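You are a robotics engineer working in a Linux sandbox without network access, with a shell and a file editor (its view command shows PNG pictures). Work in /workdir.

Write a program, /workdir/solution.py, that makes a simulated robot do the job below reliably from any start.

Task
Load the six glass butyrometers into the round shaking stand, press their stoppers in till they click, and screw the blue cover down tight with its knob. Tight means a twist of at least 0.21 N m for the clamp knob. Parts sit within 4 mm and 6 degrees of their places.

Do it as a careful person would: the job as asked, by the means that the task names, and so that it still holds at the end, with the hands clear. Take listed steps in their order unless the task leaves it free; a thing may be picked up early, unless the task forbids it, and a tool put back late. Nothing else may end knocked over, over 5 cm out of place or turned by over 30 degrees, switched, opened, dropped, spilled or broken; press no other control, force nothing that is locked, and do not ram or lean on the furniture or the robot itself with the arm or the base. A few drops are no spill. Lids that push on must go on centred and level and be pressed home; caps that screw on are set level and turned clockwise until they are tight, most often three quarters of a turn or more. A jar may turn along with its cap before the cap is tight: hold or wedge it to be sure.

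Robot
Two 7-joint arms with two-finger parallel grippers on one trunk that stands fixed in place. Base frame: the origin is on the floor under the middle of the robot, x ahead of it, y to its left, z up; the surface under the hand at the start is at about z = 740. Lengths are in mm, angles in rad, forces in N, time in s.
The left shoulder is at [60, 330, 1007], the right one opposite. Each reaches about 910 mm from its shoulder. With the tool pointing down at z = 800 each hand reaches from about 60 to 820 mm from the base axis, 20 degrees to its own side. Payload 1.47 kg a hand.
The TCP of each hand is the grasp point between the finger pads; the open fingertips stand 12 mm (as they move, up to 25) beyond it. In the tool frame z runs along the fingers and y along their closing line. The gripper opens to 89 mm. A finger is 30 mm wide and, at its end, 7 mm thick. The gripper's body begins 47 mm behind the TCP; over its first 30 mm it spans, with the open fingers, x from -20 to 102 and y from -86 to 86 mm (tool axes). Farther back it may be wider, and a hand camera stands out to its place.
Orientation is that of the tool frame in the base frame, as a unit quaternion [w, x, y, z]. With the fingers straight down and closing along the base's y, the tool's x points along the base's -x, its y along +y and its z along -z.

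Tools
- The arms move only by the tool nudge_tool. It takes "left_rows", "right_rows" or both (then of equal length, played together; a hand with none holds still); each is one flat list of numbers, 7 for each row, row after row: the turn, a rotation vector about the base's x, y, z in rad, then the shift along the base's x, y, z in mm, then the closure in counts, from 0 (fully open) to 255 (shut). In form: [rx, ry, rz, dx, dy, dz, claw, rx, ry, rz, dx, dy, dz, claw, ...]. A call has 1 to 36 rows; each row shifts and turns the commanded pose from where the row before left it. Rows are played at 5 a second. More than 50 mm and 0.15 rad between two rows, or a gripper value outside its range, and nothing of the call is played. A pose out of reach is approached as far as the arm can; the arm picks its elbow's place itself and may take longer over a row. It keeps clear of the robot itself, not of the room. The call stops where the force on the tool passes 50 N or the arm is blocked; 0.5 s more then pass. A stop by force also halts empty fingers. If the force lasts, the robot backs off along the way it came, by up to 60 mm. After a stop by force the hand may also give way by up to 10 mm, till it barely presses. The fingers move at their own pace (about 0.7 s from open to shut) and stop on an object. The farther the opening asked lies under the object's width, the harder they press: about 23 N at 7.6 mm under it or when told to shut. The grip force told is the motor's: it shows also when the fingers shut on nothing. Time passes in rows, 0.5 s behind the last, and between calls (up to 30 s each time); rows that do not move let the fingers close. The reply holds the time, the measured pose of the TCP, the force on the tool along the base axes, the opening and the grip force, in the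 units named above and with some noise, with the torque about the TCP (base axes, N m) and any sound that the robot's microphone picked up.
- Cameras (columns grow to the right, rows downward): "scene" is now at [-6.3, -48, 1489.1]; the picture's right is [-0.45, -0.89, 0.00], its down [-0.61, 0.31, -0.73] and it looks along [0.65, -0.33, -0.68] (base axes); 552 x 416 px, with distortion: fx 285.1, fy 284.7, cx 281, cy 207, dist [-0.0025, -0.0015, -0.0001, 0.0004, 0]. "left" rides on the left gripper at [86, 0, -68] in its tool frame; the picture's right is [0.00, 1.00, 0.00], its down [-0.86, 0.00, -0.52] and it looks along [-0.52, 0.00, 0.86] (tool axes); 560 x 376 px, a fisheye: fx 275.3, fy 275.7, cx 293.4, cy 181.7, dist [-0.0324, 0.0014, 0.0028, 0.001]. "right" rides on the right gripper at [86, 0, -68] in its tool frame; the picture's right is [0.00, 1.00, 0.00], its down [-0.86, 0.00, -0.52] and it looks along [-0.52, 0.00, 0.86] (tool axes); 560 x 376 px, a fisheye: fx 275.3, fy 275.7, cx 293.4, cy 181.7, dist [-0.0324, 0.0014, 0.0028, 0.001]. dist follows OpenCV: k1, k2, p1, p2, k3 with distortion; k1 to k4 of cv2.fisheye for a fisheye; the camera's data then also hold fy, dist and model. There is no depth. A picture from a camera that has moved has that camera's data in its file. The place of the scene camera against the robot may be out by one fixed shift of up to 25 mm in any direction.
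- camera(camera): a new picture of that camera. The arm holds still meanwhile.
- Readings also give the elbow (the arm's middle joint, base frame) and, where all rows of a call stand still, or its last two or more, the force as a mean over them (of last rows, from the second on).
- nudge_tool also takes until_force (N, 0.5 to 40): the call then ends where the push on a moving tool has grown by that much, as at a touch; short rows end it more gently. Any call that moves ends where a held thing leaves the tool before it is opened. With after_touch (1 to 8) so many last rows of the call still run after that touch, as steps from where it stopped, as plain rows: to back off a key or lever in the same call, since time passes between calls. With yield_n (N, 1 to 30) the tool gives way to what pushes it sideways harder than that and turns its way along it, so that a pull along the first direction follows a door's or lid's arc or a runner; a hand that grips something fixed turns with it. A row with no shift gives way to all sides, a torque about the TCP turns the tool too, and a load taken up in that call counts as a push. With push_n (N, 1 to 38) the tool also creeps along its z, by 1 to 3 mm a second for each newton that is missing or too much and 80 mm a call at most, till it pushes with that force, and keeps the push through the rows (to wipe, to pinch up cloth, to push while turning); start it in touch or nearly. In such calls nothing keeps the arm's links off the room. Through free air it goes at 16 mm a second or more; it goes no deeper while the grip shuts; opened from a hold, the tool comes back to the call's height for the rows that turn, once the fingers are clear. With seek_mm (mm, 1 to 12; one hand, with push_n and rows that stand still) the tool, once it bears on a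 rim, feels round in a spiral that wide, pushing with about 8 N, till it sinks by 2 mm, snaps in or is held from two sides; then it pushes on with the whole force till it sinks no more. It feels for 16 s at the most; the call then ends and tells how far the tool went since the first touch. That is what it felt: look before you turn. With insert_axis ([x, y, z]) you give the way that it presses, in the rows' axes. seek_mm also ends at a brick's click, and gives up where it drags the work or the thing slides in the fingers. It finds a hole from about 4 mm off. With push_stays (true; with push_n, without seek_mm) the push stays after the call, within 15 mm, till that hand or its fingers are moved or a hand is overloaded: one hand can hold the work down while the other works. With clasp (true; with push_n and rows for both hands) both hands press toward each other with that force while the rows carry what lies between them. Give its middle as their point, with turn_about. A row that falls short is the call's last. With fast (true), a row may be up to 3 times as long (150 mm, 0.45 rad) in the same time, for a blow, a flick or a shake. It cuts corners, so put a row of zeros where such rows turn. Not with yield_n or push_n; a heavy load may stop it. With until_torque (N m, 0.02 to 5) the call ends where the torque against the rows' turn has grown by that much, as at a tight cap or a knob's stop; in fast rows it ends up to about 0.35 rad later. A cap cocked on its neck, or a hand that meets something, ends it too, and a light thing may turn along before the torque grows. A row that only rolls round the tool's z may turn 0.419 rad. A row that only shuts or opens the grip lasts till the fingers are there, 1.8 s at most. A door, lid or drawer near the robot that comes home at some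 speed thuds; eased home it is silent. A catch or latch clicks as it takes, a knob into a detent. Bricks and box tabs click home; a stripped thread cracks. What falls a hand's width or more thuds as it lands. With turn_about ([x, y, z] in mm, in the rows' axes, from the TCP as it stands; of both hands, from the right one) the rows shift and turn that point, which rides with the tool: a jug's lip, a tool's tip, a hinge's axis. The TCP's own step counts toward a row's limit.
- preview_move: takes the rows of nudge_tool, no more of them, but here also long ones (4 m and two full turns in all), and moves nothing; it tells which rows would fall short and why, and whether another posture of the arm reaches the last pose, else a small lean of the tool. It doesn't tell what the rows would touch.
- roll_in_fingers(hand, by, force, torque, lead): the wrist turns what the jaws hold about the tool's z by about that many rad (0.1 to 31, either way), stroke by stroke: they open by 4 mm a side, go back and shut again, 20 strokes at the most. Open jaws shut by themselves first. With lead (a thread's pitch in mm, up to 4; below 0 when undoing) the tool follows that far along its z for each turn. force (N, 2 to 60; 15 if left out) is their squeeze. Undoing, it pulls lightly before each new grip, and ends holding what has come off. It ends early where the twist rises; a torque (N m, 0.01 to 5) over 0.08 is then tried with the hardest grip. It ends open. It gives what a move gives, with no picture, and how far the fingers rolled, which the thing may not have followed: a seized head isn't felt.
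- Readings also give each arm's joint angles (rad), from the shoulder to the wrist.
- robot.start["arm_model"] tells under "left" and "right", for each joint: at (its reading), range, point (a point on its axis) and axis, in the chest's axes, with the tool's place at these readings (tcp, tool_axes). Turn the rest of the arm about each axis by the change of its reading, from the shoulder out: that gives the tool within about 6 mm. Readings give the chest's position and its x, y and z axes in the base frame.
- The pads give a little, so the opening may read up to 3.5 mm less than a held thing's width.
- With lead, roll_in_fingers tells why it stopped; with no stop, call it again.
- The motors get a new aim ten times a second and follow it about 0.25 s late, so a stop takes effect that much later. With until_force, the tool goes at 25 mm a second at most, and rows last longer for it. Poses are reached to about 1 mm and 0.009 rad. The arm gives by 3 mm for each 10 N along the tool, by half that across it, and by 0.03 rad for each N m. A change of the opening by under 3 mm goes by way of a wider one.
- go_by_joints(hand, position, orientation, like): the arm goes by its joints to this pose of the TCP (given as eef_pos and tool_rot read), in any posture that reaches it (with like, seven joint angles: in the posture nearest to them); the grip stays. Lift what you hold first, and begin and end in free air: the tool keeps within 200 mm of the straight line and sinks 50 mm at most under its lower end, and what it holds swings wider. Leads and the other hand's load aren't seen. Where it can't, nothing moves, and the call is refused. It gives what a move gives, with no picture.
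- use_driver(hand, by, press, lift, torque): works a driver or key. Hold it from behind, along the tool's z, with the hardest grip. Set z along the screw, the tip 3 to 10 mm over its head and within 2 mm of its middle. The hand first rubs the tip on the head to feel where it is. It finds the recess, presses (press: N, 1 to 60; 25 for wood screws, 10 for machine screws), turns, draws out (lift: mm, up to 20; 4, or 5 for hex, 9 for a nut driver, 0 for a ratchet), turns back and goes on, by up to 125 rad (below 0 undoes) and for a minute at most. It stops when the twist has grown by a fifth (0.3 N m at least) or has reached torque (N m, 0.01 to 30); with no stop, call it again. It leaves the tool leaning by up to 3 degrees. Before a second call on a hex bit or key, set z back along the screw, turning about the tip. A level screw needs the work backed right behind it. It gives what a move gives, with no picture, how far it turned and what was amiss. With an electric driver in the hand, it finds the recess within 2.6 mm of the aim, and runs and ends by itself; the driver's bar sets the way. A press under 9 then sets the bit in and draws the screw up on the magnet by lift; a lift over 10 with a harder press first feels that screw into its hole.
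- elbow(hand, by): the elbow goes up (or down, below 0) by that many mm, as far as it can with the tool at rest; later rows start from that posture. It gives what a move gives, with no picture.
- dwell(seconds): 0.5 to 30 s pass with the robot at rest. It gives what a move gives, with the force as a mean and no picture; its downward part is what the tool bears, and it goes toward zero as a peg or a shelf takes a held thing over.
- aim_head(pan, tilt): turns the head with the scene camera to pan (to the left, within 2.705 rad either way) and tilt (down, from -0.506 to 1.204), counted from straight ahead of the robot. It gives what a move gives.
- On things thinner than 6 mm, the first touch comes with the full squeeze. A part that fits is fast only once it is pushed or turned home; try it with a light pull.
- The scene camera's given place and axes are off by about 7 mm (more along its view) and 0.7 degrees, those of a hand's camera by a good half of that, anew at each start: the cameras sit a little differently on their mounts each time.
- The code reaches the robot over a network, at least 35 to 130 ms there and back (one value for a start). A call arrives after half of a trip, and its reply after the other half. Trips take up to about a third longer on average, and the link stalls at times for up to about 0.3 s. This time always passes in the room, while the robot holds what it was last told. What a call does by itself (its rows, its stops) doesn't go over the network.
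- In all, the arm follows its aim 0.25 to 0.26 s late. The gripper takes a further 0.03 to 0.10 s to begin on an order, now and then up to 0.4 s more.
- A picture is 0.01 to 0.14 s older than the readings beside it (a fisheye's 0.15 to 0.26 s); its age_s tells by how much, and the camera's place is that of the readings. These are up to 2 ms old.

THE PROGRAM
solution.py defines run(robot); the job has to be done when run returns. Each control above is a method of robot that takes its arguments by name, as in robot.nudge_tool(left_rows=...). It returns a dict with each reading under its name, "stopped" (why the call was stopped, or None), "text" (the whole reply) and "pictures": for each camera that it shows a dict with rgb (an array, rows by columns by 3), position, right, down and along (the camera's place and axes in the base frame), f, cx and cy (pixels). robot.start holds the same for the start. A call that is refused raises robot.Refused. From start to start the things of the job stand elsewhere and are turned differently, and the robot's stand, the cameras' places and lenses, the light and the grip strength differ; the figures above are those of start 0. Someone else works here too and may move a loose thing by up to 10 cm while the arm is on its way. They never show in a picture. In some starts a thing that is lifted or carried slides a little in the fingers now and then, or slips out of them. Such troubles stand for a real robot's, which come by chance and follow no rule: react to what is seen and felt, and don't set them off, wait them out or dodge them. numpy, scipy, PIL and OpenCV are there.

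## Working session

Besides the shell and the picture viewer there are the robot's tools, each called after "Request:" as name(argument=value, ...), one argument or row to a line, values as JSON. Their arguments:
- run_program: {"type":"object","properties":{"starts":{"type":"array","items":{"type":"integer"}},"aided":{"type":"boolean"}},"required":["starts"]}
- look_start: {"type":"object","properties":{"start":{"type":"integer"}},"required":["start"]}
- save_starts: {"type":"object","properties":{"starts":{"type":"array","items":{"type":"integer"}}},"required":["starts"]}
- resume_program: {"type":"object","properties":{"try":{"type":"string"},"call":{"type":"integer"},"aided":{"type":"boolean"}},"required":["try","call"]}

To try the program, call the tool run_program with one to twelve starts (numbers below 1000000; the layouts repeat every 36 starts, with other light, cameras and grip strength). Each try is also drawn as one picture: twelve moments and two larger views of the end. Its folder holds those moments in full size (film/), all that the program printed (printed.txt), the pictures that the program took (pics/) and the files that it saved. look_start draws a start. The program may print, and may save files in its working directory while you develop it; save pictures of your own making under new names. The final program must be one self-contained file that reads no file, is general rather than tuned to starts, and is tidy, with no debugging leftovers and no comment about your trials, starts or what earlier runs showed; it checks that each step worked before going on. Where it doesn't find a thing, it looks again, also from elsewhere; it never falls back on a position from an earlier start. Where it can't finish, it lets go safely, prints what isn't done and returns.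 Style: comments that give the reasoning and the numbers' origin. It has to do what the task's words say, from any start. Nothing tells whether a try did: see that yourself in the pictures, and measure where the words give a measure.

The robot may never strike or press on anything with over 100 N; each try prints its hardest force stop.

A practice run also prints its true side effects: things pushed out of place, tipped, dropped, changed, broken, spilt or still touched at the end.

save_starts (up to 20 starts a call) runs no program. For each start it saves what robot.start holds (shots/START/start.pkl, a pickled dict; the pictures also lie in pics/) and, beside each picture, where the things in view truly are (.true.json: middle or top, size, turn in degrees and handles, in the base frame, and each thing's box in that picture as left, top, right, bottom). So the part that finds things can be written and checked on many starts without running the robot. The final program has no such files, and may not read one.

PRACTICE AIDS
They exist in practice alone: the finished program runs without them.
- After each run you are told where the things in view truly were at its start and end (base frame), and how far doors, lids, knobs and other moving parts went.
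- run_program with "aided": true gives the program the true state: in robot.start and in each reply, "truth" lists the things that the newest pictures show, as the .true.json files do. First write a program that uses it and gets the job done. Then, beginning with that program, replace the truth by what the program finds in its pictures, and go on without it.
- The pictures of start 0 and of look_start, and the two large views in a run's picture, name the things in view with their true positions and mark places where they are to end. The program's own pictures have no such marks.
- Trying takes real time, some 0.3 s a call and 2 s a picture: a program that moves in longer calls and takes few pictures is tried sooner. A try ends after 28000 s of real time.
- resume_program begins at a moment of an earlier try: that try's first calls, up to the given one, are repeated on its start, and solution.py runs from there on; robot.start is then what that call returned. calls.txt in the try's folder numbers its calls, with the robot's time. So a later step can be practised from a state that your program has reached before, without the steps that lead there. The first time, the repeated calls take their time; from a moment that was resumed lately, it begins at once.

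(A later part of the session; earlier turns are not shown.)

View /workdir/v/a.png

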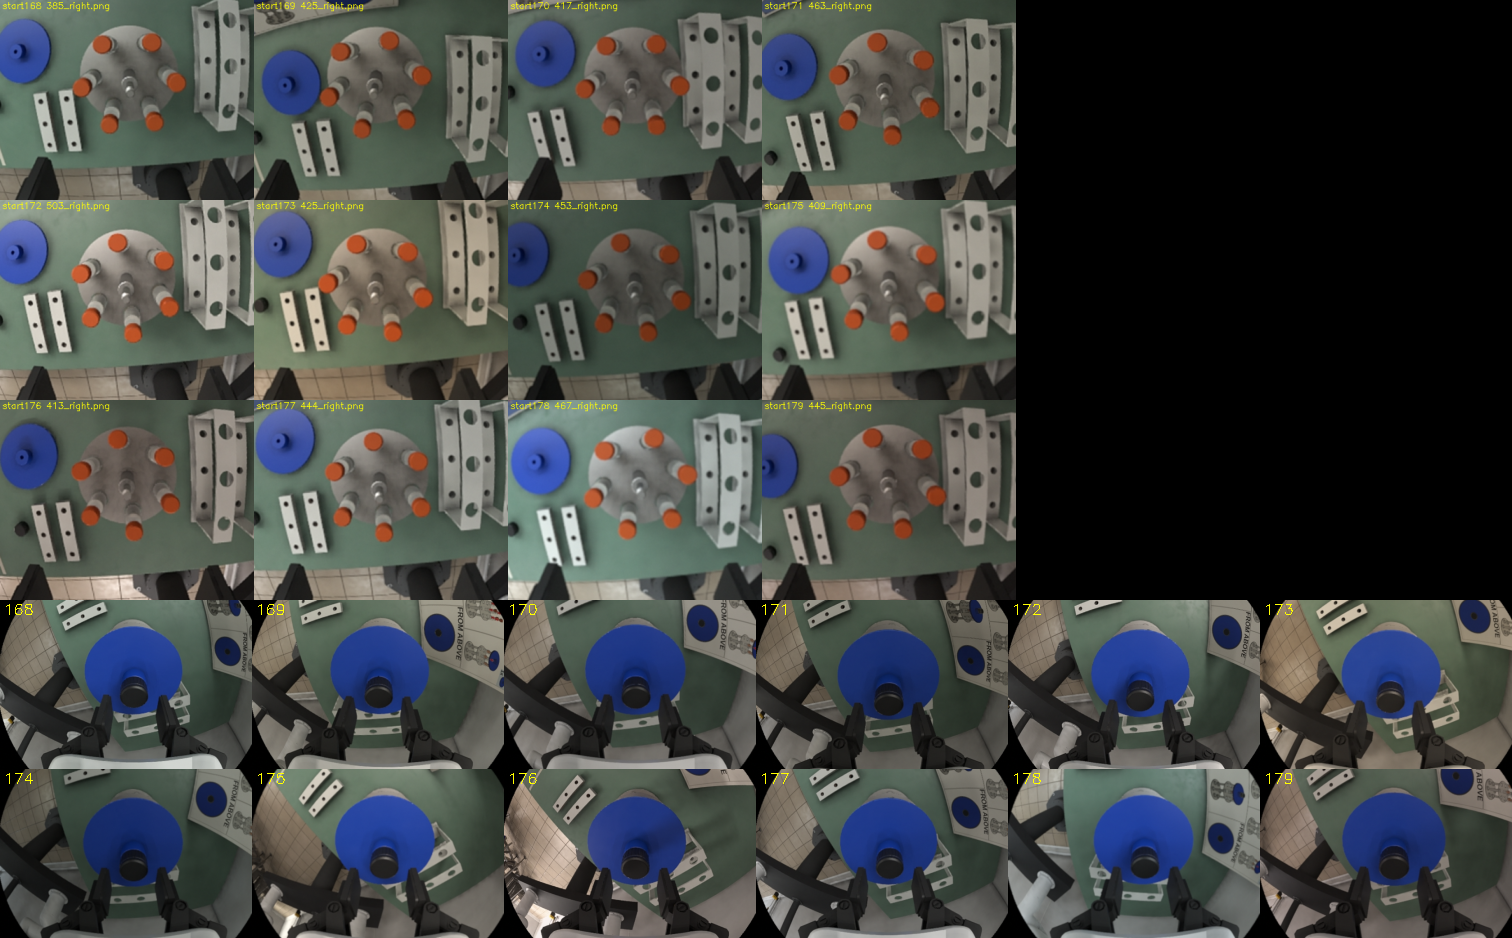

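```bash
cd /workdir && cmp solution.py dev/main.py && cmp solution.py dev/main_v10.py && echo same && wc solution.py && ls
```

```text
same
 1799 11656 90475 solution.py
dev
pics
runs
shots
solution.py
start0
v
```

```bash
cd /workdir && sed -n 1,330p solution.py
```

```text
"""Load six butyrometers into the shaking stand, stopper them and clamp the cover on.

The right hand does the work and finds everything with its own camera.  The left
hand only lends its camera, to see the pockets in the underside of the cover.

All parts are round and stand upright, so each is modelled as a few level circles.
A coarse search by colour or by edges proposes places; fitting the circles to the
edges in the pictures then measures and confirms them.

Every step is checked.  A failed check raises Trouble: the hand puts back what it
holds, looks over the table anew and takes that step again.  A part that has slipped
out of the fingers is searched for and stood upright before it is used, and a cover
that is hard to reach is first drawn nearer over the table.

Lengths are in mm and in the base frame.  Angles are in rad, but the azimuth and
tilt of the tool are in degrees.
"""
from collections import namedtuple

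import cv2
import numpy as np
from scipy.ndimage import distance_transform_edt, gaussian_filter, map_coordinates, maximum_filter, spline_filter
from scipy.optimize import least_squares
from scipy.spatial.transform import Rotation


class Trouble(Exception):
    """A step did not go as it should."""


# ---------------------------------------------------------------- the parts
# The table's height is given.  The sizes of the parts are as measured in
# calibrated pictures and by touch.

TABLE = 740.0
TRAY = TABLE + 18             # top of the stoppers' trays
RACK = TABLE + 123.5          # upper plate of the tubes' racks
PLATE = TABLE + 126.2         # upper plate of the stand
POST_TOP = TABLE + 203        # the 16 mm post in its middle ...
STUD_TOP = TABLE + 250        # ... goes on as an 8 mm stud
HOLE_CIRCLE = 52.0            # radius on which its six holes lie
TUBE_TOP = TABLE + 196        # the same in the rack and in the stand
TUBE_LENGTH = 190.0
STOPPER_HOME = TUBE_TOP + 14  # top of a stopper that has clicked in
STOPPER_LENGTH = 26.0
COVER_HEIGHT = 30.0           # up to the top of its hub
COVER_RADIUS = 72.0
COVER_FACE = TABLE + 9        # upper face of its disc while it lies on the table
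COVER_HOME = TABLE + 235.5    # hub's top with the stoppers in the 5 mm deep pockets
KNOB_HEIGHT = 23.0
KNOB_SET = TABLE + 266        # knob's top where it rests on the start of the thread
KNOB_HOME = COVER_HOME + KNOB_HEIGHT
THREAD_PITCH = 1.25           # M8
TWIST = 0.29                  # N m: the 0.21 asked for, and four times the sensor's noise

EMPTY, LOADED, STOPPERED = range(3)   # what a hole of the stand holds
UP = np.array([0.0, 0, 1])

# An outline has a row for each circle: x, y, radius, height of the half that is
# farther from the camera, height of the nearer half.  An upright cylinder seen
# from above is bounded by the far half of its top and the near half of its foot.
UNSEEN = np.nan


def tube_outline(x, y, top):
    """Top of the milk, top of the tan layer under it, and the rack's hole."""
    return np.array([[x, y, 10.65, top - 27.1, top - 27.1],
                     [x, y, 10.5, UNSEEN, top - 61],
                     [x, y, 13.0, UNSEEN, RACK]])


def stopper_outline(x, y, top):
    return np.array([[x, y, 10.0, top - 2, top - 13.7]])


def cover_outline(x, y, top):
    return np.array([[x, y, 71.8, top - 21, top - 21.4]])


def underside_outline(x, y, bottom):
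    return np.array([[x, y, COVER_RADIUS, bottom, bottom + 7]])


def knob_outline(x, y, top):
    return np.array([[x, y, 15.9, top - 2.6, top - 22.8]])


def hole_places(stand):
    angles = stand[2] + np.arange(6) * np.pi / 3
    return stand[:2] + HOLE_CIRCLE * np.c_[np.cos(angles), np.sin(angles)]


def stand_outline(stand, holes):
    """The stand at (x, y, turn), with what its holes hold."""
    rows = [[stand[0], stand[1], 72.0, PLATE, UNSEEN]]
    for (x, y), held in zip(hole_places(stand), holes):
        rows.append([x, y, 12.5, UNSEEN, PLATE])
        if held == LOADED:
            rows.extend(tube_outline(x, y, TUBE_TOP)[:2])
        elif held == STOPPERED:
            rows.extend(stopper_outline(x, y, STOPPER_HOME))
    return np.array(rows)


# ---------------------------------------------------------------- reach and room

# From the arm model: the shoulder, the length from the TCP back to the flange's
# pivot, the wrist's sideways step there, and the stretched arm up to the wrist.
SHOULDER = np.array([60.0, -330.0, 1007.0])
HAND_LENGTH, WRIST_STEP, ARM_LENGTH = 246.8, 76.0, 648.8
TABLE_REACH = 880             # so far from the shoulder these reach a thing on the table
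FINGERTIP = 24.0              # so far beyond the TCP the half shut fingers end
FINGER_HALF_WIDTH = 15.0
FULL_OPENING = 89.0
CRUISE = STUD_TOP + 50        # TCP height at which fingers and a small load clear the stud

# Middle and half side of the square of table that the right arm can work on.
WORK_MIDDLE, WORK_HALF = np.array([660.0, -350.0]), 380


def unit(v):
    return v / (np.linalg.norm(v, axis=-1, keepdims=True) + 1e-9)


def among(xy, places, radius):
    return any(np.linalg.norm(place - xy) < radius for place in places)


def lean(azimuth, tilt):
    """Tool pointing down, its camera towards the azimuth, its fingers swung that way by tilt."""
    return Rotation.from_euler("ZY", [azimuth, -tilt], degrees=True).as_matrix() @ np.diag([1.0, -1, -1])


def hand_boxes(opening):
    """One side of the gripper as boxes in the tool frame (low corner, high corner).

    Five boxes for the finger and its links, three for the body, one for the plug
    at its back and one for the camera.
    """
    h = opening / 2
    return np.array([[-15, h, -18, 15, h + 7, 24], [-9, h + 7, -20, 9, h + 14, 14],
                     [-13, h + 3, -55, 13, h + 19, -13], [-9, h + 19, -45, 9, h + 36, -22],
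                     [-9, h + 36, -70, 9, h + 54, -33], [-20, -1, -62, 20, 58, -48],
                     [-25, -1, -75, 25, 58, -62], [-38, -1, -150, 38, 58, -75],
                     [-58, -1, -115, -20, 25, -72], [20, -1, -110, 104, 25, -47]], float)


def pivot_and_wrist(p, R):
    axis = R[:, 2]
    pivot = p - HAND_LENGTH * axis
    inward = SHOULDER - pivot
    return pivot, pivot + WRIST_STEP * unit(inward - axis * (inward @ axis))


def spare_reach(p, R):
    return ARM_LENGTH - np.linalg.norm(pivot_and_wrist(p, R)[1] - SHOULDER)


def within_reach(p, R, spare=6):
    """p, drawn level towards the shoulder until the arm reaches it with this much to spare."""
    p = np.array(p, float)
    step = 2 * unit((SHOULDER - p) * [1, 1, 0])
    for _ in range(200):
        if spare_reach(p, R) >= spare:
            break
        p += step
    return p


def way_up(foot, R, height):
    """Way points straight up from foot, but kept within reach, which shrinks with height."""
    levels = np.linspace(foot[2], height, int(abs(height - foot[2]) // 45) + 2)[1:]
    return [within_reach([*foot[:2], z], R) for z in levels if height > foot[2] + 3]


def rod(xy, radius, foot, top):
    """An upright obstacle as balls: rows of x, y, z, radius."""
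    last = top - 0.6 * radius
    return np.array([[*xy[:2], z, radius] for z in [*np.arange(foot, last, radius), last]])


def drum(xy, radius, top):
    """The wall of a wide round obstacle, as balls.  It goes down to the table even
    where the thing overhangs, since the hand comes from above."""
    angles = np.linspace(0, 2 * np.pi, 28, endpoint=False)
    ring = xy[:2] + (radius - 8) * np.c_[np.cos(angles), np.sin(angles)]
    return np.array([[x, y, z, 8] for z in np.arange(top - 6, TABLE, -16) for x, y in ring])


def hand_gap(p, R, opening, balls):
    local = (balls[:, :3] - p) @ R
    local[:, 1] = np.abs(local[:, 1])
    boxes = hand_boxes(opening)
    outside = np.maximum(np.maximum(boxes[:, :3] - local[:, None], local[:, None] - boxes[:, 3:]), 0)
    return (np.linalg.norm(outside, axis=2).min(1) - balls[:, 3]).min(initial=np.inf)


def arm_gap(p, R, balls):
    """Room round the wrist and the end of the forearm, which are taken as five balls."""
    pivot, wrist = pivot_and_wrist(p, R)
    back = unit(SHOULDER - wrist)
    arm = np.array([[*(pivot + 60 * R[:, 2]), 48], [*pivot, 62], [*wrist, 75],
                    [*(wrist + 70 * back), 75], [*(wrist + 140 * back), 70]])
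    return (np.linalg.norm(balls[:, None, :3] - arm[:, :3], axis=2) - arm[:, 3] - balls[:, 3:]).min(initial=np.inf)


def over_tips(point, R):
    """How high a point of the tool frame is over the lowest corner of the fingers."""
    return R[2] @ (point - [0, 0, FINGERTIP]) + FINGER_HALF_WIDTH * abs(R[2, 0])


def grasp_point(xy, tip, R):
    """The TCP that sets the pads astride the upright axis at xy, their lowest corner at height tip."""
    # The part of the pads that reaches lowest: 16 mm beyond the TCP, and farther back with more tilt.
    pad = R @ [-np.clip(np.degrees(np.arcsin(R[2, 0])) / 4, -8, 8), 0, 16]
    return np.array([xy[0] - pad[0], xy[1] - pad[1], tip + over_tips(np.zeros(3), R)])


# A place that the hand must get to: the fingertips' height there, how far it must
# be able to rise from it, and the obstacles around it.
Spot = namedtuple("Spot", "xy tip rise balls")


def ease(spot, opening, R):
    """Above 0 where the pose is possible; about 1 with 25 mm of reach to spare, 12 mm
    of room at the hand and 30 mm at the arm, whose elbow the robot places itself."""
    p = grasp_point(spot.xy, spot.tip, R)
    margins = np.array([min(spare_reach(p, R), spare_reach(p + [0, 0, spot.rise], R)) / 25,
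                        hand_gap(p, R, opening, spot.balls) / 12, arm_gap(p, R, spot.balls) / 30])
    worst = min(margins.min(), 1)
    return worst + 0.1 * np.minimum(margins, 1.6).sum() if worst > 0 else worst - 1


def best_leans(spots, opening, tilts, azimuths=range(-80, 61, 10)):
    """An orientation for each spot, all of one tilt so that a part stays upright between them,
    and the ease of the hardest.  The azimuths span what the last joint's range allows."""
    options = []
    for tilt in tilts:
        eases = np.array([[ease(spot, opening, lean(a, tilt)) for a in azimuths] for spot in spots])
        # Other things being equal: little tilt, and the camera facing away from the shoulder.
        scores = eases - 0.0025 * tilt - 0.0008 * np.abs(np.add(azimuths, 20))
        hardest, score = eases.max(1).min(), scores.max(1).min() + 0.1 * scores.max(1).sum()
        options.append(((hardest > 0, score), [lean(azimuths[i], tilt) for i in scores.argmax(1)], hardest))
    return max(options, key=lambda option: option[0])[1:]


def choose_leans(spots, opening, tilts):
    """Where things stand so close that the usual leans fail, finer steps and steeper tilts are tried."""
    leans, hardest = best_leans(spots, opening, tilts)
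    if hardest <= 0 and len(tilts) > 1:
        leans, hardest = best_leans(spots, opening, np.arange(tilts[0], 61, 2.5), range(-85, 61, 5))
    if hardest <= 0:
        raise Trouble("the hand has no reach or no room for this")
    return leans


Hold = namedtuple("Hold", "ease xy axis tilt R")


def holds(spot, opening, axis):
    """The easiest hold on a part with this axis, for each angle between the tool and that axis.

    The fingers close level and square to the axis.  Tilted by under -32 degrees the
    camera would meet the table, by over 62 the gripper's back.
    """
    best = {}
    for azimuth in range(-120, 61, 5):     # half a turn, all that the last joint allows
        along, across, down = axis @ lean(azimuth, 0)
        slant = np.degrees(np.arctan2(-along, -down))
        for angle in range(-180, 180, 10):
            tilt = (angle + slant + 180) % 360 - 180
            if abs(across) < 0.09 and -32 < tilt < 62:      # the pads straighten 5 degrees of skew
                R = lean(azimuth, tilt)
                hold = Hold(ease(spot, opening, R) - 0.0025 * abs(tilt), spot.xy, axis, tilt, R)
                if hold.ease > (best[angle].ease if angle in best else 0):
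                    best[angle] = hold
    return best


def easiest_move(here, goals):
    """The two holds that take a part from here to one of the goals in one grip, or None.

    It is taken with the tool tilted forward only: taken the other way, a low part
    would sit at the very corner of the pads that is uppermost when it is put down.
    """
    angles = {angle for angle, hold in here.items() if hold.tilt > -6}
    pairs = [(here[angle], there[angle]) for there in goals for angle in angles & there.keys()]
    return max(pairs, key=lambda pair: min(pair[0].ease, pair[1].ease), default=None)


def pad_points(limits):
    """Where between the pads a thing can be held, the deepest place first, so that for each
    (orientation, height) in limits the fingers reach no more than that below it."""
    def depth(point):
        return min(FINGERTIP - point[2], FINGER_HALF_WIDTH - abs(point[0]))

    points = [np.array([x, 0.0, z]) for z in range(14, 22) for x in sorted(range(-11, 12), key=abs)]
    points = [p for p in points if all(over_tips(p, R) <= height for R, height in limits)]
    return sorted(points, key=depth, reverse=True)


def detour(start, end, posts, reachable):
    """A way point that takes a hanging tube from start to end, wide of the posts (x, y, radius)."""
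    def gap(a, b):
        along = np.clip((posts[:, :2] - a) @ (b - a) / max((b - a) @ (b - a), 1e-9), 0, 1)
        return (np.linalg.norm(a + along[:, None] * (b - a) - posts[:, :2], axis=1) - posts[:, 2]).min()

    def merit(via):
        # 28 mm from the tube's axis is room enough; beyond that the shorter way wins.
        length = np.linalg.norm(via - start) + np.linalg.norm(end - via)
        return min(gap(start, via), gap(via, end), 28) - 0.02 * length

    options = grid((start + end) / 2, 140, 10, 0)[..., :2].reshape(-1, 2)
    for via in sorted(options, key=merit, reverse=True):
        if reachable(via) and min(gap(start, via), gap(via, end)) > 14:
            return via
    raise Trouble("there is no free way for the tube")


# ---------------------------------------------------------------- seeing

class Camera:
    """What is learnt about a hand camera."""
    PLACE = np.array([86.0, 0, -68])      # in the tool frame, as given

    def __init__(self):
        self.mount = np.zeros(6)          # shift and turn against its given pose, in its own axes
        self.cast = np.zeros(3)           # colour cast, as logarithms
```

```bash
cd /workdir && sed -n 330,900p solution.py
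```

```text
class View:
    """A fisheye picture, and which of its pixels show the room rather than the hand."""

    def __init__(self, picture, camera, p, R, opening):
        self.camera, self.p, self.R, self.opening = camera, p, R, opening
        self.place = np.array(picture["position"], float)
        self.axes = Rotation.from_matrix(np.array([picture[k] for k in ("right", "down", "along")]).T).as_matrix()
        self.focal = np.array([picture["f"], picture["fy"]])
        self.middle = np.array([picture["cx"], picture["cy"]])
        self.distortion = picture["dist"]
        rgb = picture["rgb"].astype(np.float32)
        # Square roots even out the grain, the power 1.5 leaves a blurred edge in its true
        # place, and differences of logarithms don't depend on the brightness.
        self.tone = np.sqrt(rgb)
        self.splines = [spline_filter(rgb[..., c] ** 1.5) for c in range(3)]
        self.log = np.log(cv2.GaussianBlur(rgb, (0, 0), 0.7) + 4)
        self.mask_hand()

    def mask_hand(self):
        free = np.zeros(self.tone.shape[:2], np.uint8)
        cv2.circle(free, tuple(int(c) for c in self.middle), int(1.03 * self.focal[0]), 1, -1)  # the lens's circle
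        free[[0, -1]] = free[:, [0, -1]] = 0
        lattice = np.stack(np.meshgrid(*[[0, 0.5, 1]] * 3), -1).reshape(-1, 3)
        for box in hand_boxes(self.opening)[:7]:
            for side in (1, -1):
                corners = self.project(self.p + (box[:3] + lattice * (box[3:] - box[:3])) * [1, side, 1] @ self.R.T)
                cv2.fillConvexPoly(free, cv2.convexHull(corners.round().astype(np.int32)), 0)
        self.free = cv2.erode(free, np.ones((5, 5))).astype(np.float32)

    @property
    def eye(self):
        return self.place + self.axes @ self.camera.mount[:3]

    def project(self, points):
        local = (points - self.eye) @ self.axes @ Rotation.from_rotvec(self.camera.mount[3:]).as_matrix()
        radius = np.hypot(local[..., 0], local[..., 1]) + 1e-9
        angle = np.arctan2(radius, local[..., 2])
        # Far outside the picture the polynomial would fold back into it, hence the cap.
        bent = angle * np.polyval([*self.distortion[::-1], 1], np.minimum(angle ** 2, 2.5))
        return local[..., :2] * (bent / radius)[..., None] * self.focal + self.middle

    def sample(self, image, points):
        """The image's values at a 2-D array of points, and whether each point is in sight."""
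        pixels = self.project(points).astype(np.float32)
        return cv2.remap(image, pixels, None, cv2.INTER_LINEAR), cv2.remap(self.free, pixels, None, cv2.INTER_NEAREST)

    def colours(self):
        return np.moveaxis(self.log - self.camera.cast.astype(np.float32), 2, 0)


def ramp(value, low, high):
    return np.clip((value - low) / (high - low), 0, 1)


# Colour maps, from 0 to 1.  Each ramp lies about midway between the part's colour
# and its surroundings', in logarithms of the white-balanced channels.
TABLE_TINT = np.array([-0.175, 0, -0.115])    # the green mat against the gripper's white housing


def orange(view):
    r, g, b = view.colours()
    return ramp(r - g, 0.35, 0.55) * ramp(g - b, 0.15, 0.35)


def blue(view):
    r, g, b = view.colours()
    return ramp(b - np.maximum(r, g), 0.12, 0.3)


def green(view):
    r, g, b = view.colours()
    return ramp(g - (r + b) / 2, 0.06, 0.1) * ramp(g - r, 0.0, 0.05)


def black(view):
    """Darker than the mat, and neither its shade nor the cover's deep blue."""
    r, g, b = view.colours()
    mat = green(view)
    lit = view.log[..., 1][mat * view.free > 0.9]
    return ramp((np.median(lit) if lit.size else 0) - view.log.max(2), 0.1, 0.5) * (1 - mat) * ramp(b - r, 0.4, 0.2)


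def white(view):
    return ramp(np.ptp(view.colours(), axis=0), 0.3, 0.15) * (1 - green(view))


def tan(view):
    """How much yellower than grey, leaving out the stoppers' orange."""
    r, g, b = view.colours()
    return np.where(r - g > 0.35, 0, np.minimum(r, g) - b)


def colour_cast(views):
    """The mat covers over half of the table, so the greener half of the table is mat."""
    samples = [view.sample(view.log, grid(WORK_MIDDLE, WORK_HALF, 8, TABLE)) for view in views]
    tints = np.vstack([values[seen > 0] for values, seen in samples])
    tints -= tints[:, 1:2].copy()
    return np.median(tints[tints.sum(1) <= np.median(tints.sum(1))], 0) - TABLE_TINT


def grid(middle, half, step, z):
    steps = np.arange(-half, half + step / 2, step)
    x, y = np.meshgrid(middle[0] + steps, middle[1] + steps, indexing="ij")
    return np.stack([x, y, np.full_like(x, z)], -1)


def top_view(views, colour, points):
    """A colour map on a level plane, averaged over the views: what lies in that plane stays sharp."""
    values, seen = np.moveaxis([view.sample(colour(view), points) for view in views], 1, 0)
    return (values * seen).sum(0) / np.maximum(seen.sum(0), 1)


def peaks(score, least, apart):
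    """Indices of the local maxima, best first."""
    cells = np.argwhere((score == maximum_filter(score, apart)) & (score > least))
    return sorted(map(tuple, cells), key=lambda cell: -score[cell])


CELL = 2    # mm; step of the coarse searches, fine enough for the fit to take over


def search_discs(views, middle, half, colour, z, inner, outer):
    """Places at height z that have the colour out to radius inner, and not just beyond radius outer."""
    points = grid(middle, half, CELL, z)
    radius = np.linalg.norm(grid((0, 0), CELL * (outer // CELL + 4), CELL, 0), axis=-1)
    disc, surround = radius <= inner, (radius >= outer) & (radius <= outer + 6)
    score = cv2.filter2D(top_view(views, colour, points), -1, disc / disc.sum() - surround / surround.sum())
    return [points[cell][:2] for cell in peaks(score, 0.3, 2 * (inner // CELL) + 1)]


def search_stoppers(views, middle, half):
    return search_discs(views, middle, half, orange, TRAY + 9, 7, 15)


def search_fallen_stoppers(views, middle, half):
    """A height midway between those of a stopper on the table and one on a tray serves for both."""
    return search_discs(views, middle, half, orange, TRAY, 7, 18)


def search_cover(views, middle, half, top=TABLE + COVER_HEIGHT):
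    return search_discs(views, middle, half, blue, top - 21, 66, 80)


def search_knob(views, middle, half):
    return search_discs(views, middle, half, black, TABLE + 12, 12, 23)


def search_tubes(views, middle, half):
    """The glass hardly shows; a tube is a tan band over the rack with white milk above it."""
    points = grid(middle, half, CELL, TUBE_TOP - 66.5)
    total = count = 0
    for view in views:
        tint, milk = tan(view), white(view)
        level = (view.eye - points) * [1, 1, 0]
        away, facing = np.linalg.norm(level, axis=-1), unit(level)
        across = np.cross(facing, [0, 0, 1])
        band = np.mean([view.sample(tint, points + 11 * (np.cos(a) * facing + np.sin(a) * across))[0]
                        for a in (-0.7, 0, 0.7)], 0)
        above, above_seen = view.sample(tint, points + 11 * facing + [0, 0, 13])
        below, below_seen = view.sample(tint, points + 16 * facing - [0, 0, 6])
        column = np.min([view.sample(milk, points + [0, 0, z])[0] for z in (22, 30, 39)], 0)
        # From straight above the milk hides the band, and from afar it is too thin.
        usable = above_seen * below_seen * (away > 0.25 * (view.eye[2] - PLATE)) * (away < 420)
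        total = total + usable * column * np.clip(band - np.maximum(above, below), -0.1, 0.3)
        count = count + usable
    score = total / np.maximum(count, min(len(views), 2))
    return [points[cell][:2] for cell in peaks(score, 0.04, 11)]


def search_stand(views, middle, half, holes, turn):
    """Likely poses of the stand, within 30 degrees of turn.

    Its steel may look white, grey or green, so only the directions of edges count.
    They are held as complex numbers of twice their angle, which drops their sign.
    """
    turns = turn + np.radians(np.arange(-30, 30, 3))
    outlines = [stand_outline(np.array([0, 0, t]), holes) for t in turns]
    heights = np.fmax(outlines[0][:, 3], outlines[0][:, 4])
    offsets = grid((0, 0), 78, CELL, 0) @ [1, 1j, 0]
    scores = weight = 0
    for z in np.unique(heights):
        points = grid(middle, half, CELL, z)
        total = count = 0
        for view in views:
            tones, seen = view.sample(view.tone, points)
            dx, dy = np.gradient(cv2.GaussianBlur(tones, (0, 0), 0.8), axis=(0, 1))
            edge = ((dx + 1j * dy) ** 2).sum(2)
            total, count = total + seen * edge / (np.abs(edge) + 0.25), count + seen
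        field = total / np.maximum(count, 1)
        matches = []
        for outline in outlines:
            rays = [(offsets - complex(x, y), r) for x, y, r in outline[heights == z, :3]]
            rings = sum(np.exp(-0.5 * ((np.abs(ray) - r) / 1.5) ** 2 + 2j * np.angle(ray)) for ray, r in rays)
            matches.append(cv2.filter2D(field.real, -1, rings.real) + cv2.filter2D(field.imag, -1, rings.imag))
        scores, weight = scores + np.array(matches), weight + np.abs(rings).sum()
    return [np.array([*points[cell][:2], turns[scores[:, cell[0], cell[1]].argmax()]])
            for cell in peaks(scores.max(0) / weight, 0.1, 13)]


# Each of the two ways to trace a model in a view returns a function that gives
# points on the model's outline, and the outline's normals there in the picture.

def trace_circles(view, outline):
    middles = np.c_[outline[:, :2], np.fmax(outline[:, 3], outline[:, 4])]
    radii = view.focal[0] * outline[:, 2] / np.linalg.norm(middles - view.eye, axis=1)
    counts = np.clip(2 * radii, 20, 120).astype(int)      # a point for about every third pixel
    circle = np.repeat(np.arange(len(outline)), counts)
    angles = np.concatenate([np.arange(n) * 2 * np.pi / n for n in counts])
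    outward = np.c_[np.cos(angles), np.sin(angles)]
    far = ((outline[circle, :2] + outline[circle, 2:3] * outward - view.eye[:2]) * outward).sum(1) > 0
    column = np.where(far, 3, 4)
    shown = np.isfinite(outline[circle, column])
    circle, outward, column = circle[shown], outward[shown], column[shown]

    def locate(rows):
        return np.c_[rows[circle, :2] + rows[circle, 2:3] * outward, rows[circle, column]]

    onward = np.cross([0, 0, 0.1], np.c_[outward, np.zeros(len(outward))])
    return locate, unit(view.project(locate(outline) + onward) - view.project(locate(outline)))[:, ::-1] * [1, -1]


def trace_cylinders(view, rims):
    """A cylinder's outline is the hull of its two rims; where two overlap, neither shows an edge."""
    pixels = view.project(rims).astype(np.float32)
    hulls = [cv2.convexHull(points, returnPoints=False)[:, 0] for points in pixels]
    marks = []
    for k, hull in enumerate(hulls):
        others = [pixels[m, other] for m, other in enumerate(hulls) if m != k]
        for a, b in zip(hull, np.roll(hull, -1)):
            count = int(np.linalg.norm(pixels[k, b] - pixels[k, a]) / 3) + 1
            for share in (np.arange(count) + 0.5) / count:
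                pixel = tuple(map(float, pixels[k, a] + share * (pixels[k, b] - pixels[k, a])))
                if all(cv2.pointPolygonTest(other, pixel, True) < -1 for other in others):
                    marks.append((k, a, b, share))
    k, a, b, share = map(np.array, zip(*marks))

    def locate(points):
        return points[k, a] + share[:, None] * (points[k, b] - points[k, a])

    return locate, unit(pixels[k, b] - pixels[k, a])[:, ::-1] * [1, -1]


def find_edges(view, points, normals, span):
    """Look for the strongest edge within span pixels of each point, along its normal.

    Returns which points found one, the pixels found, and how many points were in sight.
    """
    pixels = view.project(points)
    steps = np.arange(-span - 0.5, span + 0.51, 0.25)
    probes = (pixels[:, None] + steps[:, None] * normals[:, None]).astype(np.float32)
    seen = cv2.remap(view.free, probes, None, cv2.INTER_NEAREST).min(1) > 0
    light = np.stack([map_coordinates(s, [probes[..., 1], probes[..., 0]], prefilter=False) for s in view.splines], -1)
    tones = light / (3 * (np.abs(light).mean(1, keepdims=True) + 8) ** (2 / 3))    # scaled like the square roots
    change = np.linalg.norm(tones[:, 4:] - tones[:, :-4], axis=-1)     # over one pixel
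    peak = change.argmax(1)
    # The grain makes changes of up to about 0.3.
    good = seen & (peak > 0) & (peak < change.shape[1] - 1) & (change.max(1) > 0.45)
    peak = np.clip(peak, 1, change.shape[1] - 2)
    before, at, after = (change[np.arange(len(peak)), peak + i] for i in (-1, 0, 1))
    offsets = steps[peak + 2] + 0.25 * (before - after) / (2 * (before - 2 * at + after) - 1e-9)
    return good, pixels + normals * offsets[:, None], seen.sum()


Fit = namedtuple("Fit", "values support seen")
# Support is the share of an outline that lies on edges.  Chance gives about 0.25,
# a round look-alike about 0.5, and the right thing in free sight over 0.8.
SURE = 0.62       # to tell what a thing is
STILL_THERE = 0.4  # to confirm a known thing that is partly hidden


def fit(views, model, guess, spans=(4, 2.5, 1.5), camera=None, trace=trace_circles):
    """Adjust the values of model(values) until its outline lies on the edges in the views.

    With camera, the last six values are that camera's mount.
    """
    def misses(values):
        if camera:
            camera.mount = values[-6:].copy()
        shape = model(values)
        return np.concatenate([((view.project(locate(shape)) - pixels) * normals).sum(1)[good]
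                               for view, (locate, normals), (good, pixels, _) in zip(views, traces, edges)])

    values = np.array(guess, float)
    for span in spans:
        shape = model(values)
        traces = [trace(view, shape) for view in views]
        edges = [find_edges(view, locate(shape), normals, span) for view, (locate, normals) in zip(views, traces)]
        seen = sum(found[2] for found in edges)
        if len(misses(values)) < len(values) + 8:
            return Fit(values, 0.0, seen)
        values = least_squares(misses, values, loss="cauchy", f_scale=span / 5, x_scale="jac", max_nfev=15).x
        remaining = misses(values)
    return Fit(values, (np.abs(remaining) < 0.8).sum() / max(seen, 20), seen)


def best_of(fits):
    return max(fits, key=lambda found: found.support, default=Fit(None, 0.0, 0))


# A kind of loose part: the height of its top where it waits, how far below that the
# fingertips go, its width between the pads, and the tilts of the tool that hold it well.
Kind = namedtuple("Kind", "name outline search top depth width tilts")
TUBE = Kind("butyrometer", tube_outline, search_tubes, TUBE_TOP, 20, 18, range(5, 46, 5))
STOPPER = Kind("stopper", stopper_outline, search_stoppers, TABLE + 32, 11, 19, range(10, 51, 5))
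COVER = Kind("cover", cover_outline, search_cover, TABLE + COVER_HEIGHT, 19, 31, range(10, 61, 5))
KNOB = Kind("knob", knob_outline, search_knob, TABLE + KNOB_HEIGHT, 16, 32, range(0, 61, 5))

# The cylinders that show of a part in any attitude: radius, and the depths of both rims under its top.
CYLINDERS = {TUBE: [(10.6, 27.1, 61)], STOPPER: [(10, 0, 13), (5.4, 13, 25)], KNOB: [(15.9, 0, 23)]}


def fit_part(views, kind, guess, top=None):
    return fit(views, lambda xy: kind.outline(*xy, top or kind.top), guess)


def rims(kind, top, axis):
    axis = unit(axis)
    side = unit(np.cross(axis, [0.8, 0.5, 0.33]))     # any direction off the axis will do
    angles = np.linspace(0, 2 * np.pi, 24, endpoint=False)[:, None]
    ring = np.cos(angles) * side + np.sin(angles) * np.cross(axis, side)
    return np.array([np.vstack([top - depth * axis + radius * ring for depth in depths])
                     for radius, *depths in CYLINDERS[kind]])


def attitudes(*tilts):
    """Axes at these tilts from upright, all round the compass."""
    return [-lean(heading, tilt)[:, 2] for tilt in tilts for heading in range(0, 360, 30 if tilt % 180 else 360)]


def fit_leaning_tube(views, hole):
    """Top and axis of a tube that stands in a hole, where it can lean by 26 degrees; None if there is none."""
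    pivot = np.array([*hole, RACK])
    best = best_of(fit(views, lambda arm: rims(TUBE, pivot + arm, arm), (TUBE_TOP - RACK) * axis, (6, 3, 1.5),
                       trace=trace_cylinders) for axis in attitudes(0, 11, 22))
    return (pivot + best.values, unit(best.values)) if best.support > SURE else None


def tube_has_slid(view, top):
    """Whether the milk in a held tube shows over 8 mm lower than it should.  With the
    tool tilted by more than 27 degrees the camera sees the tube end-on, and can't tell."""
    best = best_of(fit([view], lambda z: tube_outline(*top[:2], *z)[:2], [top[2] - slide], (3, 1.5))
                   for slide in range(0, TUBE.depth + 1, 4))
    return -view.R[2, 2] > np.cos(np.radians(27)) and best.support > STILL_THERE and top[2] - best.values[0] > 8


def fit_fallen(views, kind, xy):
    """Top and axis of a stopper or knob that rests near xy on the table or a tray; None if there is none."""
    # Its body fills the space that has its colour in all views.
    colour = orange if kind is STOPPER else black
    levels = np.array([grid(xy, 30, CELL, z) for z in np.arange(TABLE, TRAY + 34, CELL)])
    values, seen = np.moveaxis([view.sample(colour(view), np.vstack(levels)) for view in views], 1, 0)
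    filled = gaussian_filter((np.maximum(values, 1 - seen).min(0) * (seen.sum(0) > 1)).reshape(levels.shape[:3]),
                             2.5, mode="constant")
    middles = [levels[cell] for cell in peaks(filled, 0.5, 9)]
    if not middles:
        return None
    middle = min(middles, key=lambda p: np.linalg.norm(p[:2] - xy))

    def model(pose):
        return rims(kind, pose[:3], pose[3:])

    def rests(found):
        """On the table, on a tray, or with its plug in a tray's hole."""
        points = model(found.values)
        low = points[..., 2].min()
        borne = min(abs(low - TABLE), abs(low - TRAY)) < 3 or (found.values[5] > 0 and TABLE < low < TRAY)
        return borne and among(points[0].mean(0)[:2], [middle[:2]], 9)

    guesses = [[*([*middle[:2], floor + 10] + 9 * axis), *axis]
               for floor in (TABLE, TRAY) for axis in attitudes(0, 30, 60, 90, 180)]
    fits = [fit(views, model, guess, (8, 4, 2, 1.5), trace=trace_cylinders) for guess in guesses]
    best = best_of(filter(rests, fits))
    if best.support < STILL_THERE:      # the trays may hide much of it
        return None
    axis = unit(best.values[3:])
    # Within the fit's error of 8 degrees of level or plumb, it rests flat.
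    flat = axis * [1, 1, 0] if abs(axis[2]) < 0.14 else axis * UP if abs(axis[2]) > 0.99 else axis
    return best.values[:3], unit(flat)


def knob_is_overturned(views, xy):
    """Whether the dark bore shows in its upper face."""
    face = grid(xy, 10, 1, KNOB.top)
    radius = np.linalg.norm(face[..., :2] - xy, axis=-1)
    light = top_view(views, lambda view: view.log[..., 1], face)
    return light[(radius > 7) & (radius < 10)].mean() - light[radius < 2.5].mean() > 0.15


def finger_middle(views):
    """Where along the tool's y the fingers meet, which may be 2 mm off the TCP as read.

    The open fingers are dark in every view and mirror each other about that place.
    """
    view = views[0]
    backdrop = np.percentile([v.log[..., 1] for v in views], 80, axis=0).astype(np.float32)
    y, z = np.meshgrid(view.opening / 2 + np.arange(-22, 25, 0.2), np.arange(-10, 30.0))

    def finger(side, middle):
        # Their outlines lie about 10 mm behind the middle of the pads.
        return view.sample(backdrop, view.p + np.stack([np.full_like(y, -10), middle + side * y, z], -1) @ view.R.T)[0]

    dark, bright = np.percentile(finger(1, 0), [20, 80])
    low, high = 0.7 * dark + 0.3 * bright, 0.3 * dark + 0.7 * bright
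    return min(np.arange(-3, 3, 0.05),
               key=lambda m: np.abs(ramp(finger(1, m), low, high) - ramp(finger(-1, m), low, high)).mean())


def pocket_turn(view, near):
    """The turn of the six dark pockets in the cover's underside, whose middle is near that point."""
    for xy in search_discs([view], near, 130, blue, near[2], 66, 80)[:1]:
        found = fit([view], lambda v: underside_outline(*v), [*xy, near[2]], (6, 4, 2.5, 1.5))
        x, y, z = found.values
        radius, angle = np.meshgrid(HOLE_CIRCLE + np.arange(-9, 10), np.radians(np.arange(360)), indexing="ij")
        points = np.stack([x + radius * np.cos(angle), y + radius * np.sin(angle), np.full_like(angle, z)], -1)
        shade = -view.sample(view.log[..., 2], points)[0].mean(0)
        sixfold = (shade * np.exp(6j * angle[0])).mean()
        # A pure sixfold wave would give 0.71 of the spread.
        if found.support > STILL_THERE and abs(sixfold) > 0.4 * shade.std():
            return np.angle(sixfold) / 6
    raise Trouble("the pockets under the cover can't be made out")


# ---------------------------------------------------------------- moving

BUMP = 12     # N; well above the noise and the weight of any part, so the hand has met something
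# The table stands in a corner of the room, at 45 degrees to the robot.  An elbow that
# is 190 mm nearer to the side wall than the right shoulder has the forearm against it.
TO_WALL = unit(np.array([-1.0, -1, 0]))
ELBOW_STEP = 50   # about the most that one row moves it
ELBOW_LIMIT = 190 - ELBOW_STEP


class Hand:
    """One arm and its gripper, with its latest readings."""

    def __init__(self, robot, side):
        self.robot, self.side = robot, side
        self.model = robot.start["arm_model"][side]
        self.camera = Camera()
        self.claw = 0.0
        self.clicked = False      # whether a click was heard since this was last cleared
        self.read(robot.start)

    def read(self, reply):
        w, x, y, z = reply[self.side + "_tool_rot"]
        self.p = np.array(reply[self.side + "_eef_pos"], float)
        self.R = Rotation.from_quat([x, y, z, w]).as_matrix()
        self.opening = reply[self.side + "_grip_width"]
        self.force = np.linalg.norm(reply[self.side + "_force"])
        self.joints = reply[self.side + "_joint angles"]
        self.elbow_room = ELBOW_LIMIT - (reply[self.side + "_elbow"] - SHOULDER) @ TO_WALL
        self.clicked |= "snap" in reply["text"] or "click" in reply["text"]
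        return reply

    def rows(self, shift, turn=(0, 0, 0), step=45):
        """Equal rows, within the limits of 50 mm and 0.15 rad each."""
        count = max(1, int(np.ceil(max(np.linalg.norm(shift) / step, np.linalg.norm(turn) / 0.14))))
        return [[*np.divide(turn, count), *np.divide(shift, count), self.claw]] * count

    def play(self, rows, **options):
        """Play rows; returns why they were stopped, or None."""
        for first in range(0, len(rows), 36):
            flat = [float(value) for row in rows[first:first + 36] for value in row]
            stopped = self.read(self.robot.nudge_tool(**{self.side + "_rows": flat}, **options))["stopped"]
            if stopped:
                return stopped
        return None

    def move(self, rows, **options):
        stopped = self.play(rows, **options)
        if stopped:
            raise Trouble(stopped)

    def sweep(self, rows):
        """A long move.  The robot places the elbow without regard to the room, so the hand
        goes only as far at a time as is safe, and an elbow that swings out is raised."""
        while rows:
            if self.elbow_room < ELBOW_STEP:
                self.read(self.robot.elbow(hand=self.side, by=100))
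            room = self.elbow_room
            count = max(1, int(room // ELBOW_STEP))
            self.move(rows[:count])
            rows = rows[count:]
            if self.elbow_room < min(room, 0):
                raise Trouble("the elbow comes too near the wall")

    def follow(self, points, **options):
        self.move([row for a, b in zip([self.p, *points], points) for row in self.rows(b - a)], **options)

    def go(self, p, R, step=45):
        """Straight to a pose.  Rows that fall short don't stop a call, so the readings must tell."""
        for attempt in range(4):
            shift, turn = p - self.p, Rotation.from_matrix(R @ self.R.T).as_rotvec()
            far, askew = np.linalg.norm(shift), np.linalg.norm(turn)
            if attempt and far < 4 and askew < (0.009 if attempt < 3 else 0.02):
                return
            if attempt == 3 or (attempt and (far > 25 or askew > 0.05 or self.force > BUMP)):
                break
            self.sweep(self.rows(shift, turn * (askew > 0.008), step))   # the wrist ignores smaller turns
        raise Trouble("the %s hand doesn't get to its place" % self.side)

    def travel(self, p, R, height=CRUISE):
        """Up to height, across and down."""
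        self.follow(way_up(self.p, self.R, height))
        down = way_up(p, R, height)[::-1] + [p]
        # Near half a turn, the short way round may be the one that the last joint can't take.
        if Rotation.from_matrix(R @ self.R.T).magnitude() > 2.5:
            self.go(within_reach((self.p + down[0]) / 2, lean(-30, 10), 20), lean(-30, 10))
        self.go(down[0], R)
        if len(down) > 1:
            self.follow(down[1:], until_force=BUMP)     # things may have been moved since the last look
            self.go(p, R)

    def joint_effects(self):
        """The shift of the TCP and the turn of the tool for a radian of each joint, as the arm stands."""
        axes, points = np.array(self.model["axis"], float), np.array([*self.model["point"], self.model["tcp"]], float)
        for i, angle in enumerate(np.subtract(self.joints, self.model["at"])):
            turn = Rotation.from_rotvec(angle * axes[i])
            axes[i:], points[i:] = turn.apply(axes[i:]), points[i] + turn.apply(points[i:] - points[i])
        return np.cross(axes, points[-1] - points[:-1]).T, axes.T

    def climb(self, height):
        """Up to about this height, even with a joint at its end: that one is then eased back
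        by 0.2 rad while the others lift the tool, which turns as it must."""
        self.follow(way_up(self.p, self.R, height))
        low, high = np.transpose(self.model["range"])
        for _ in range(12):
            if self.p[2] > height - 30:
                return
            shifts, turns = self.joint_effects()
            change = np.clip(self.joints, low + 0.2, high - 0.2) - self.joints
            free = change == 0
            change[free] = np.linalg.lstsq(shifts[:, free], 30 * UP - shifts @ change, rcond=None)[0]
            self.move(self.rows(30 * UP, turns @ change), until_force=BUMP)
        raise Trouble("the %s hand doesn't get up" % self.side)

    def wound_up(self):
        """With its fifth joint past a quarter turn, the wrist is about to flip over and run into its stops."""
        return abs(self.joints[4]) > np.pi / 2

    def unwind(self):
        """Bend the wrist the usual way, then turn its fifth joint back against the last one.
        The tool meanwhile swings up and round the line of the forearm."""
        for _ in range(20):
            if abs(self.joints[4]) < 0.8:
                return
            wrist = [0, 0.15, 0] if self.joints[5] < 0.3 else 0.3 * np.sign(self.joints[4]) * np.array([-1, 0, 1])
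            shifts, turns = self.joint_effects()
            self.move(self.rows(shifts[:, 4:] @ wrist, turns[:, 4:] @ wrist), until_force=BUMP)

    def change_posture(self, p, R, like):
        """Take the empty hand to a pose high in the air by the joints, which ends any awkward posture."""
        self.climb(p[2])      # on that way the tool may sink by 50 mm
        x, y, z, w = map(float, Rotation.from_matrix(R).as_quat())
        try:
            self.read(self.robot.go_by_joints(hand=self.side, position=p.tolist(), orientation=[w, x, y, z], like=like))
        except self.robot.Refused:
            self.unwind()
        self.travel(p, R)

    def settle(self, target, offset=(0, 0, 0), tolerance=0.6):
        """Bring the point at offset in the tool frame onto target, closer than one move does."""
        for _ in range(6):
            error = target - (self.p + self.R @ offset)
            if np.hypot(*error[:2]) < tolerance and abs(error[2]) < 1.2:
                return
            self.move(self.rows(error))

    def wind_to(self, angle):
        """Roll the tool until the last joint reads this angle; the arms count it in opposite senses."""
```

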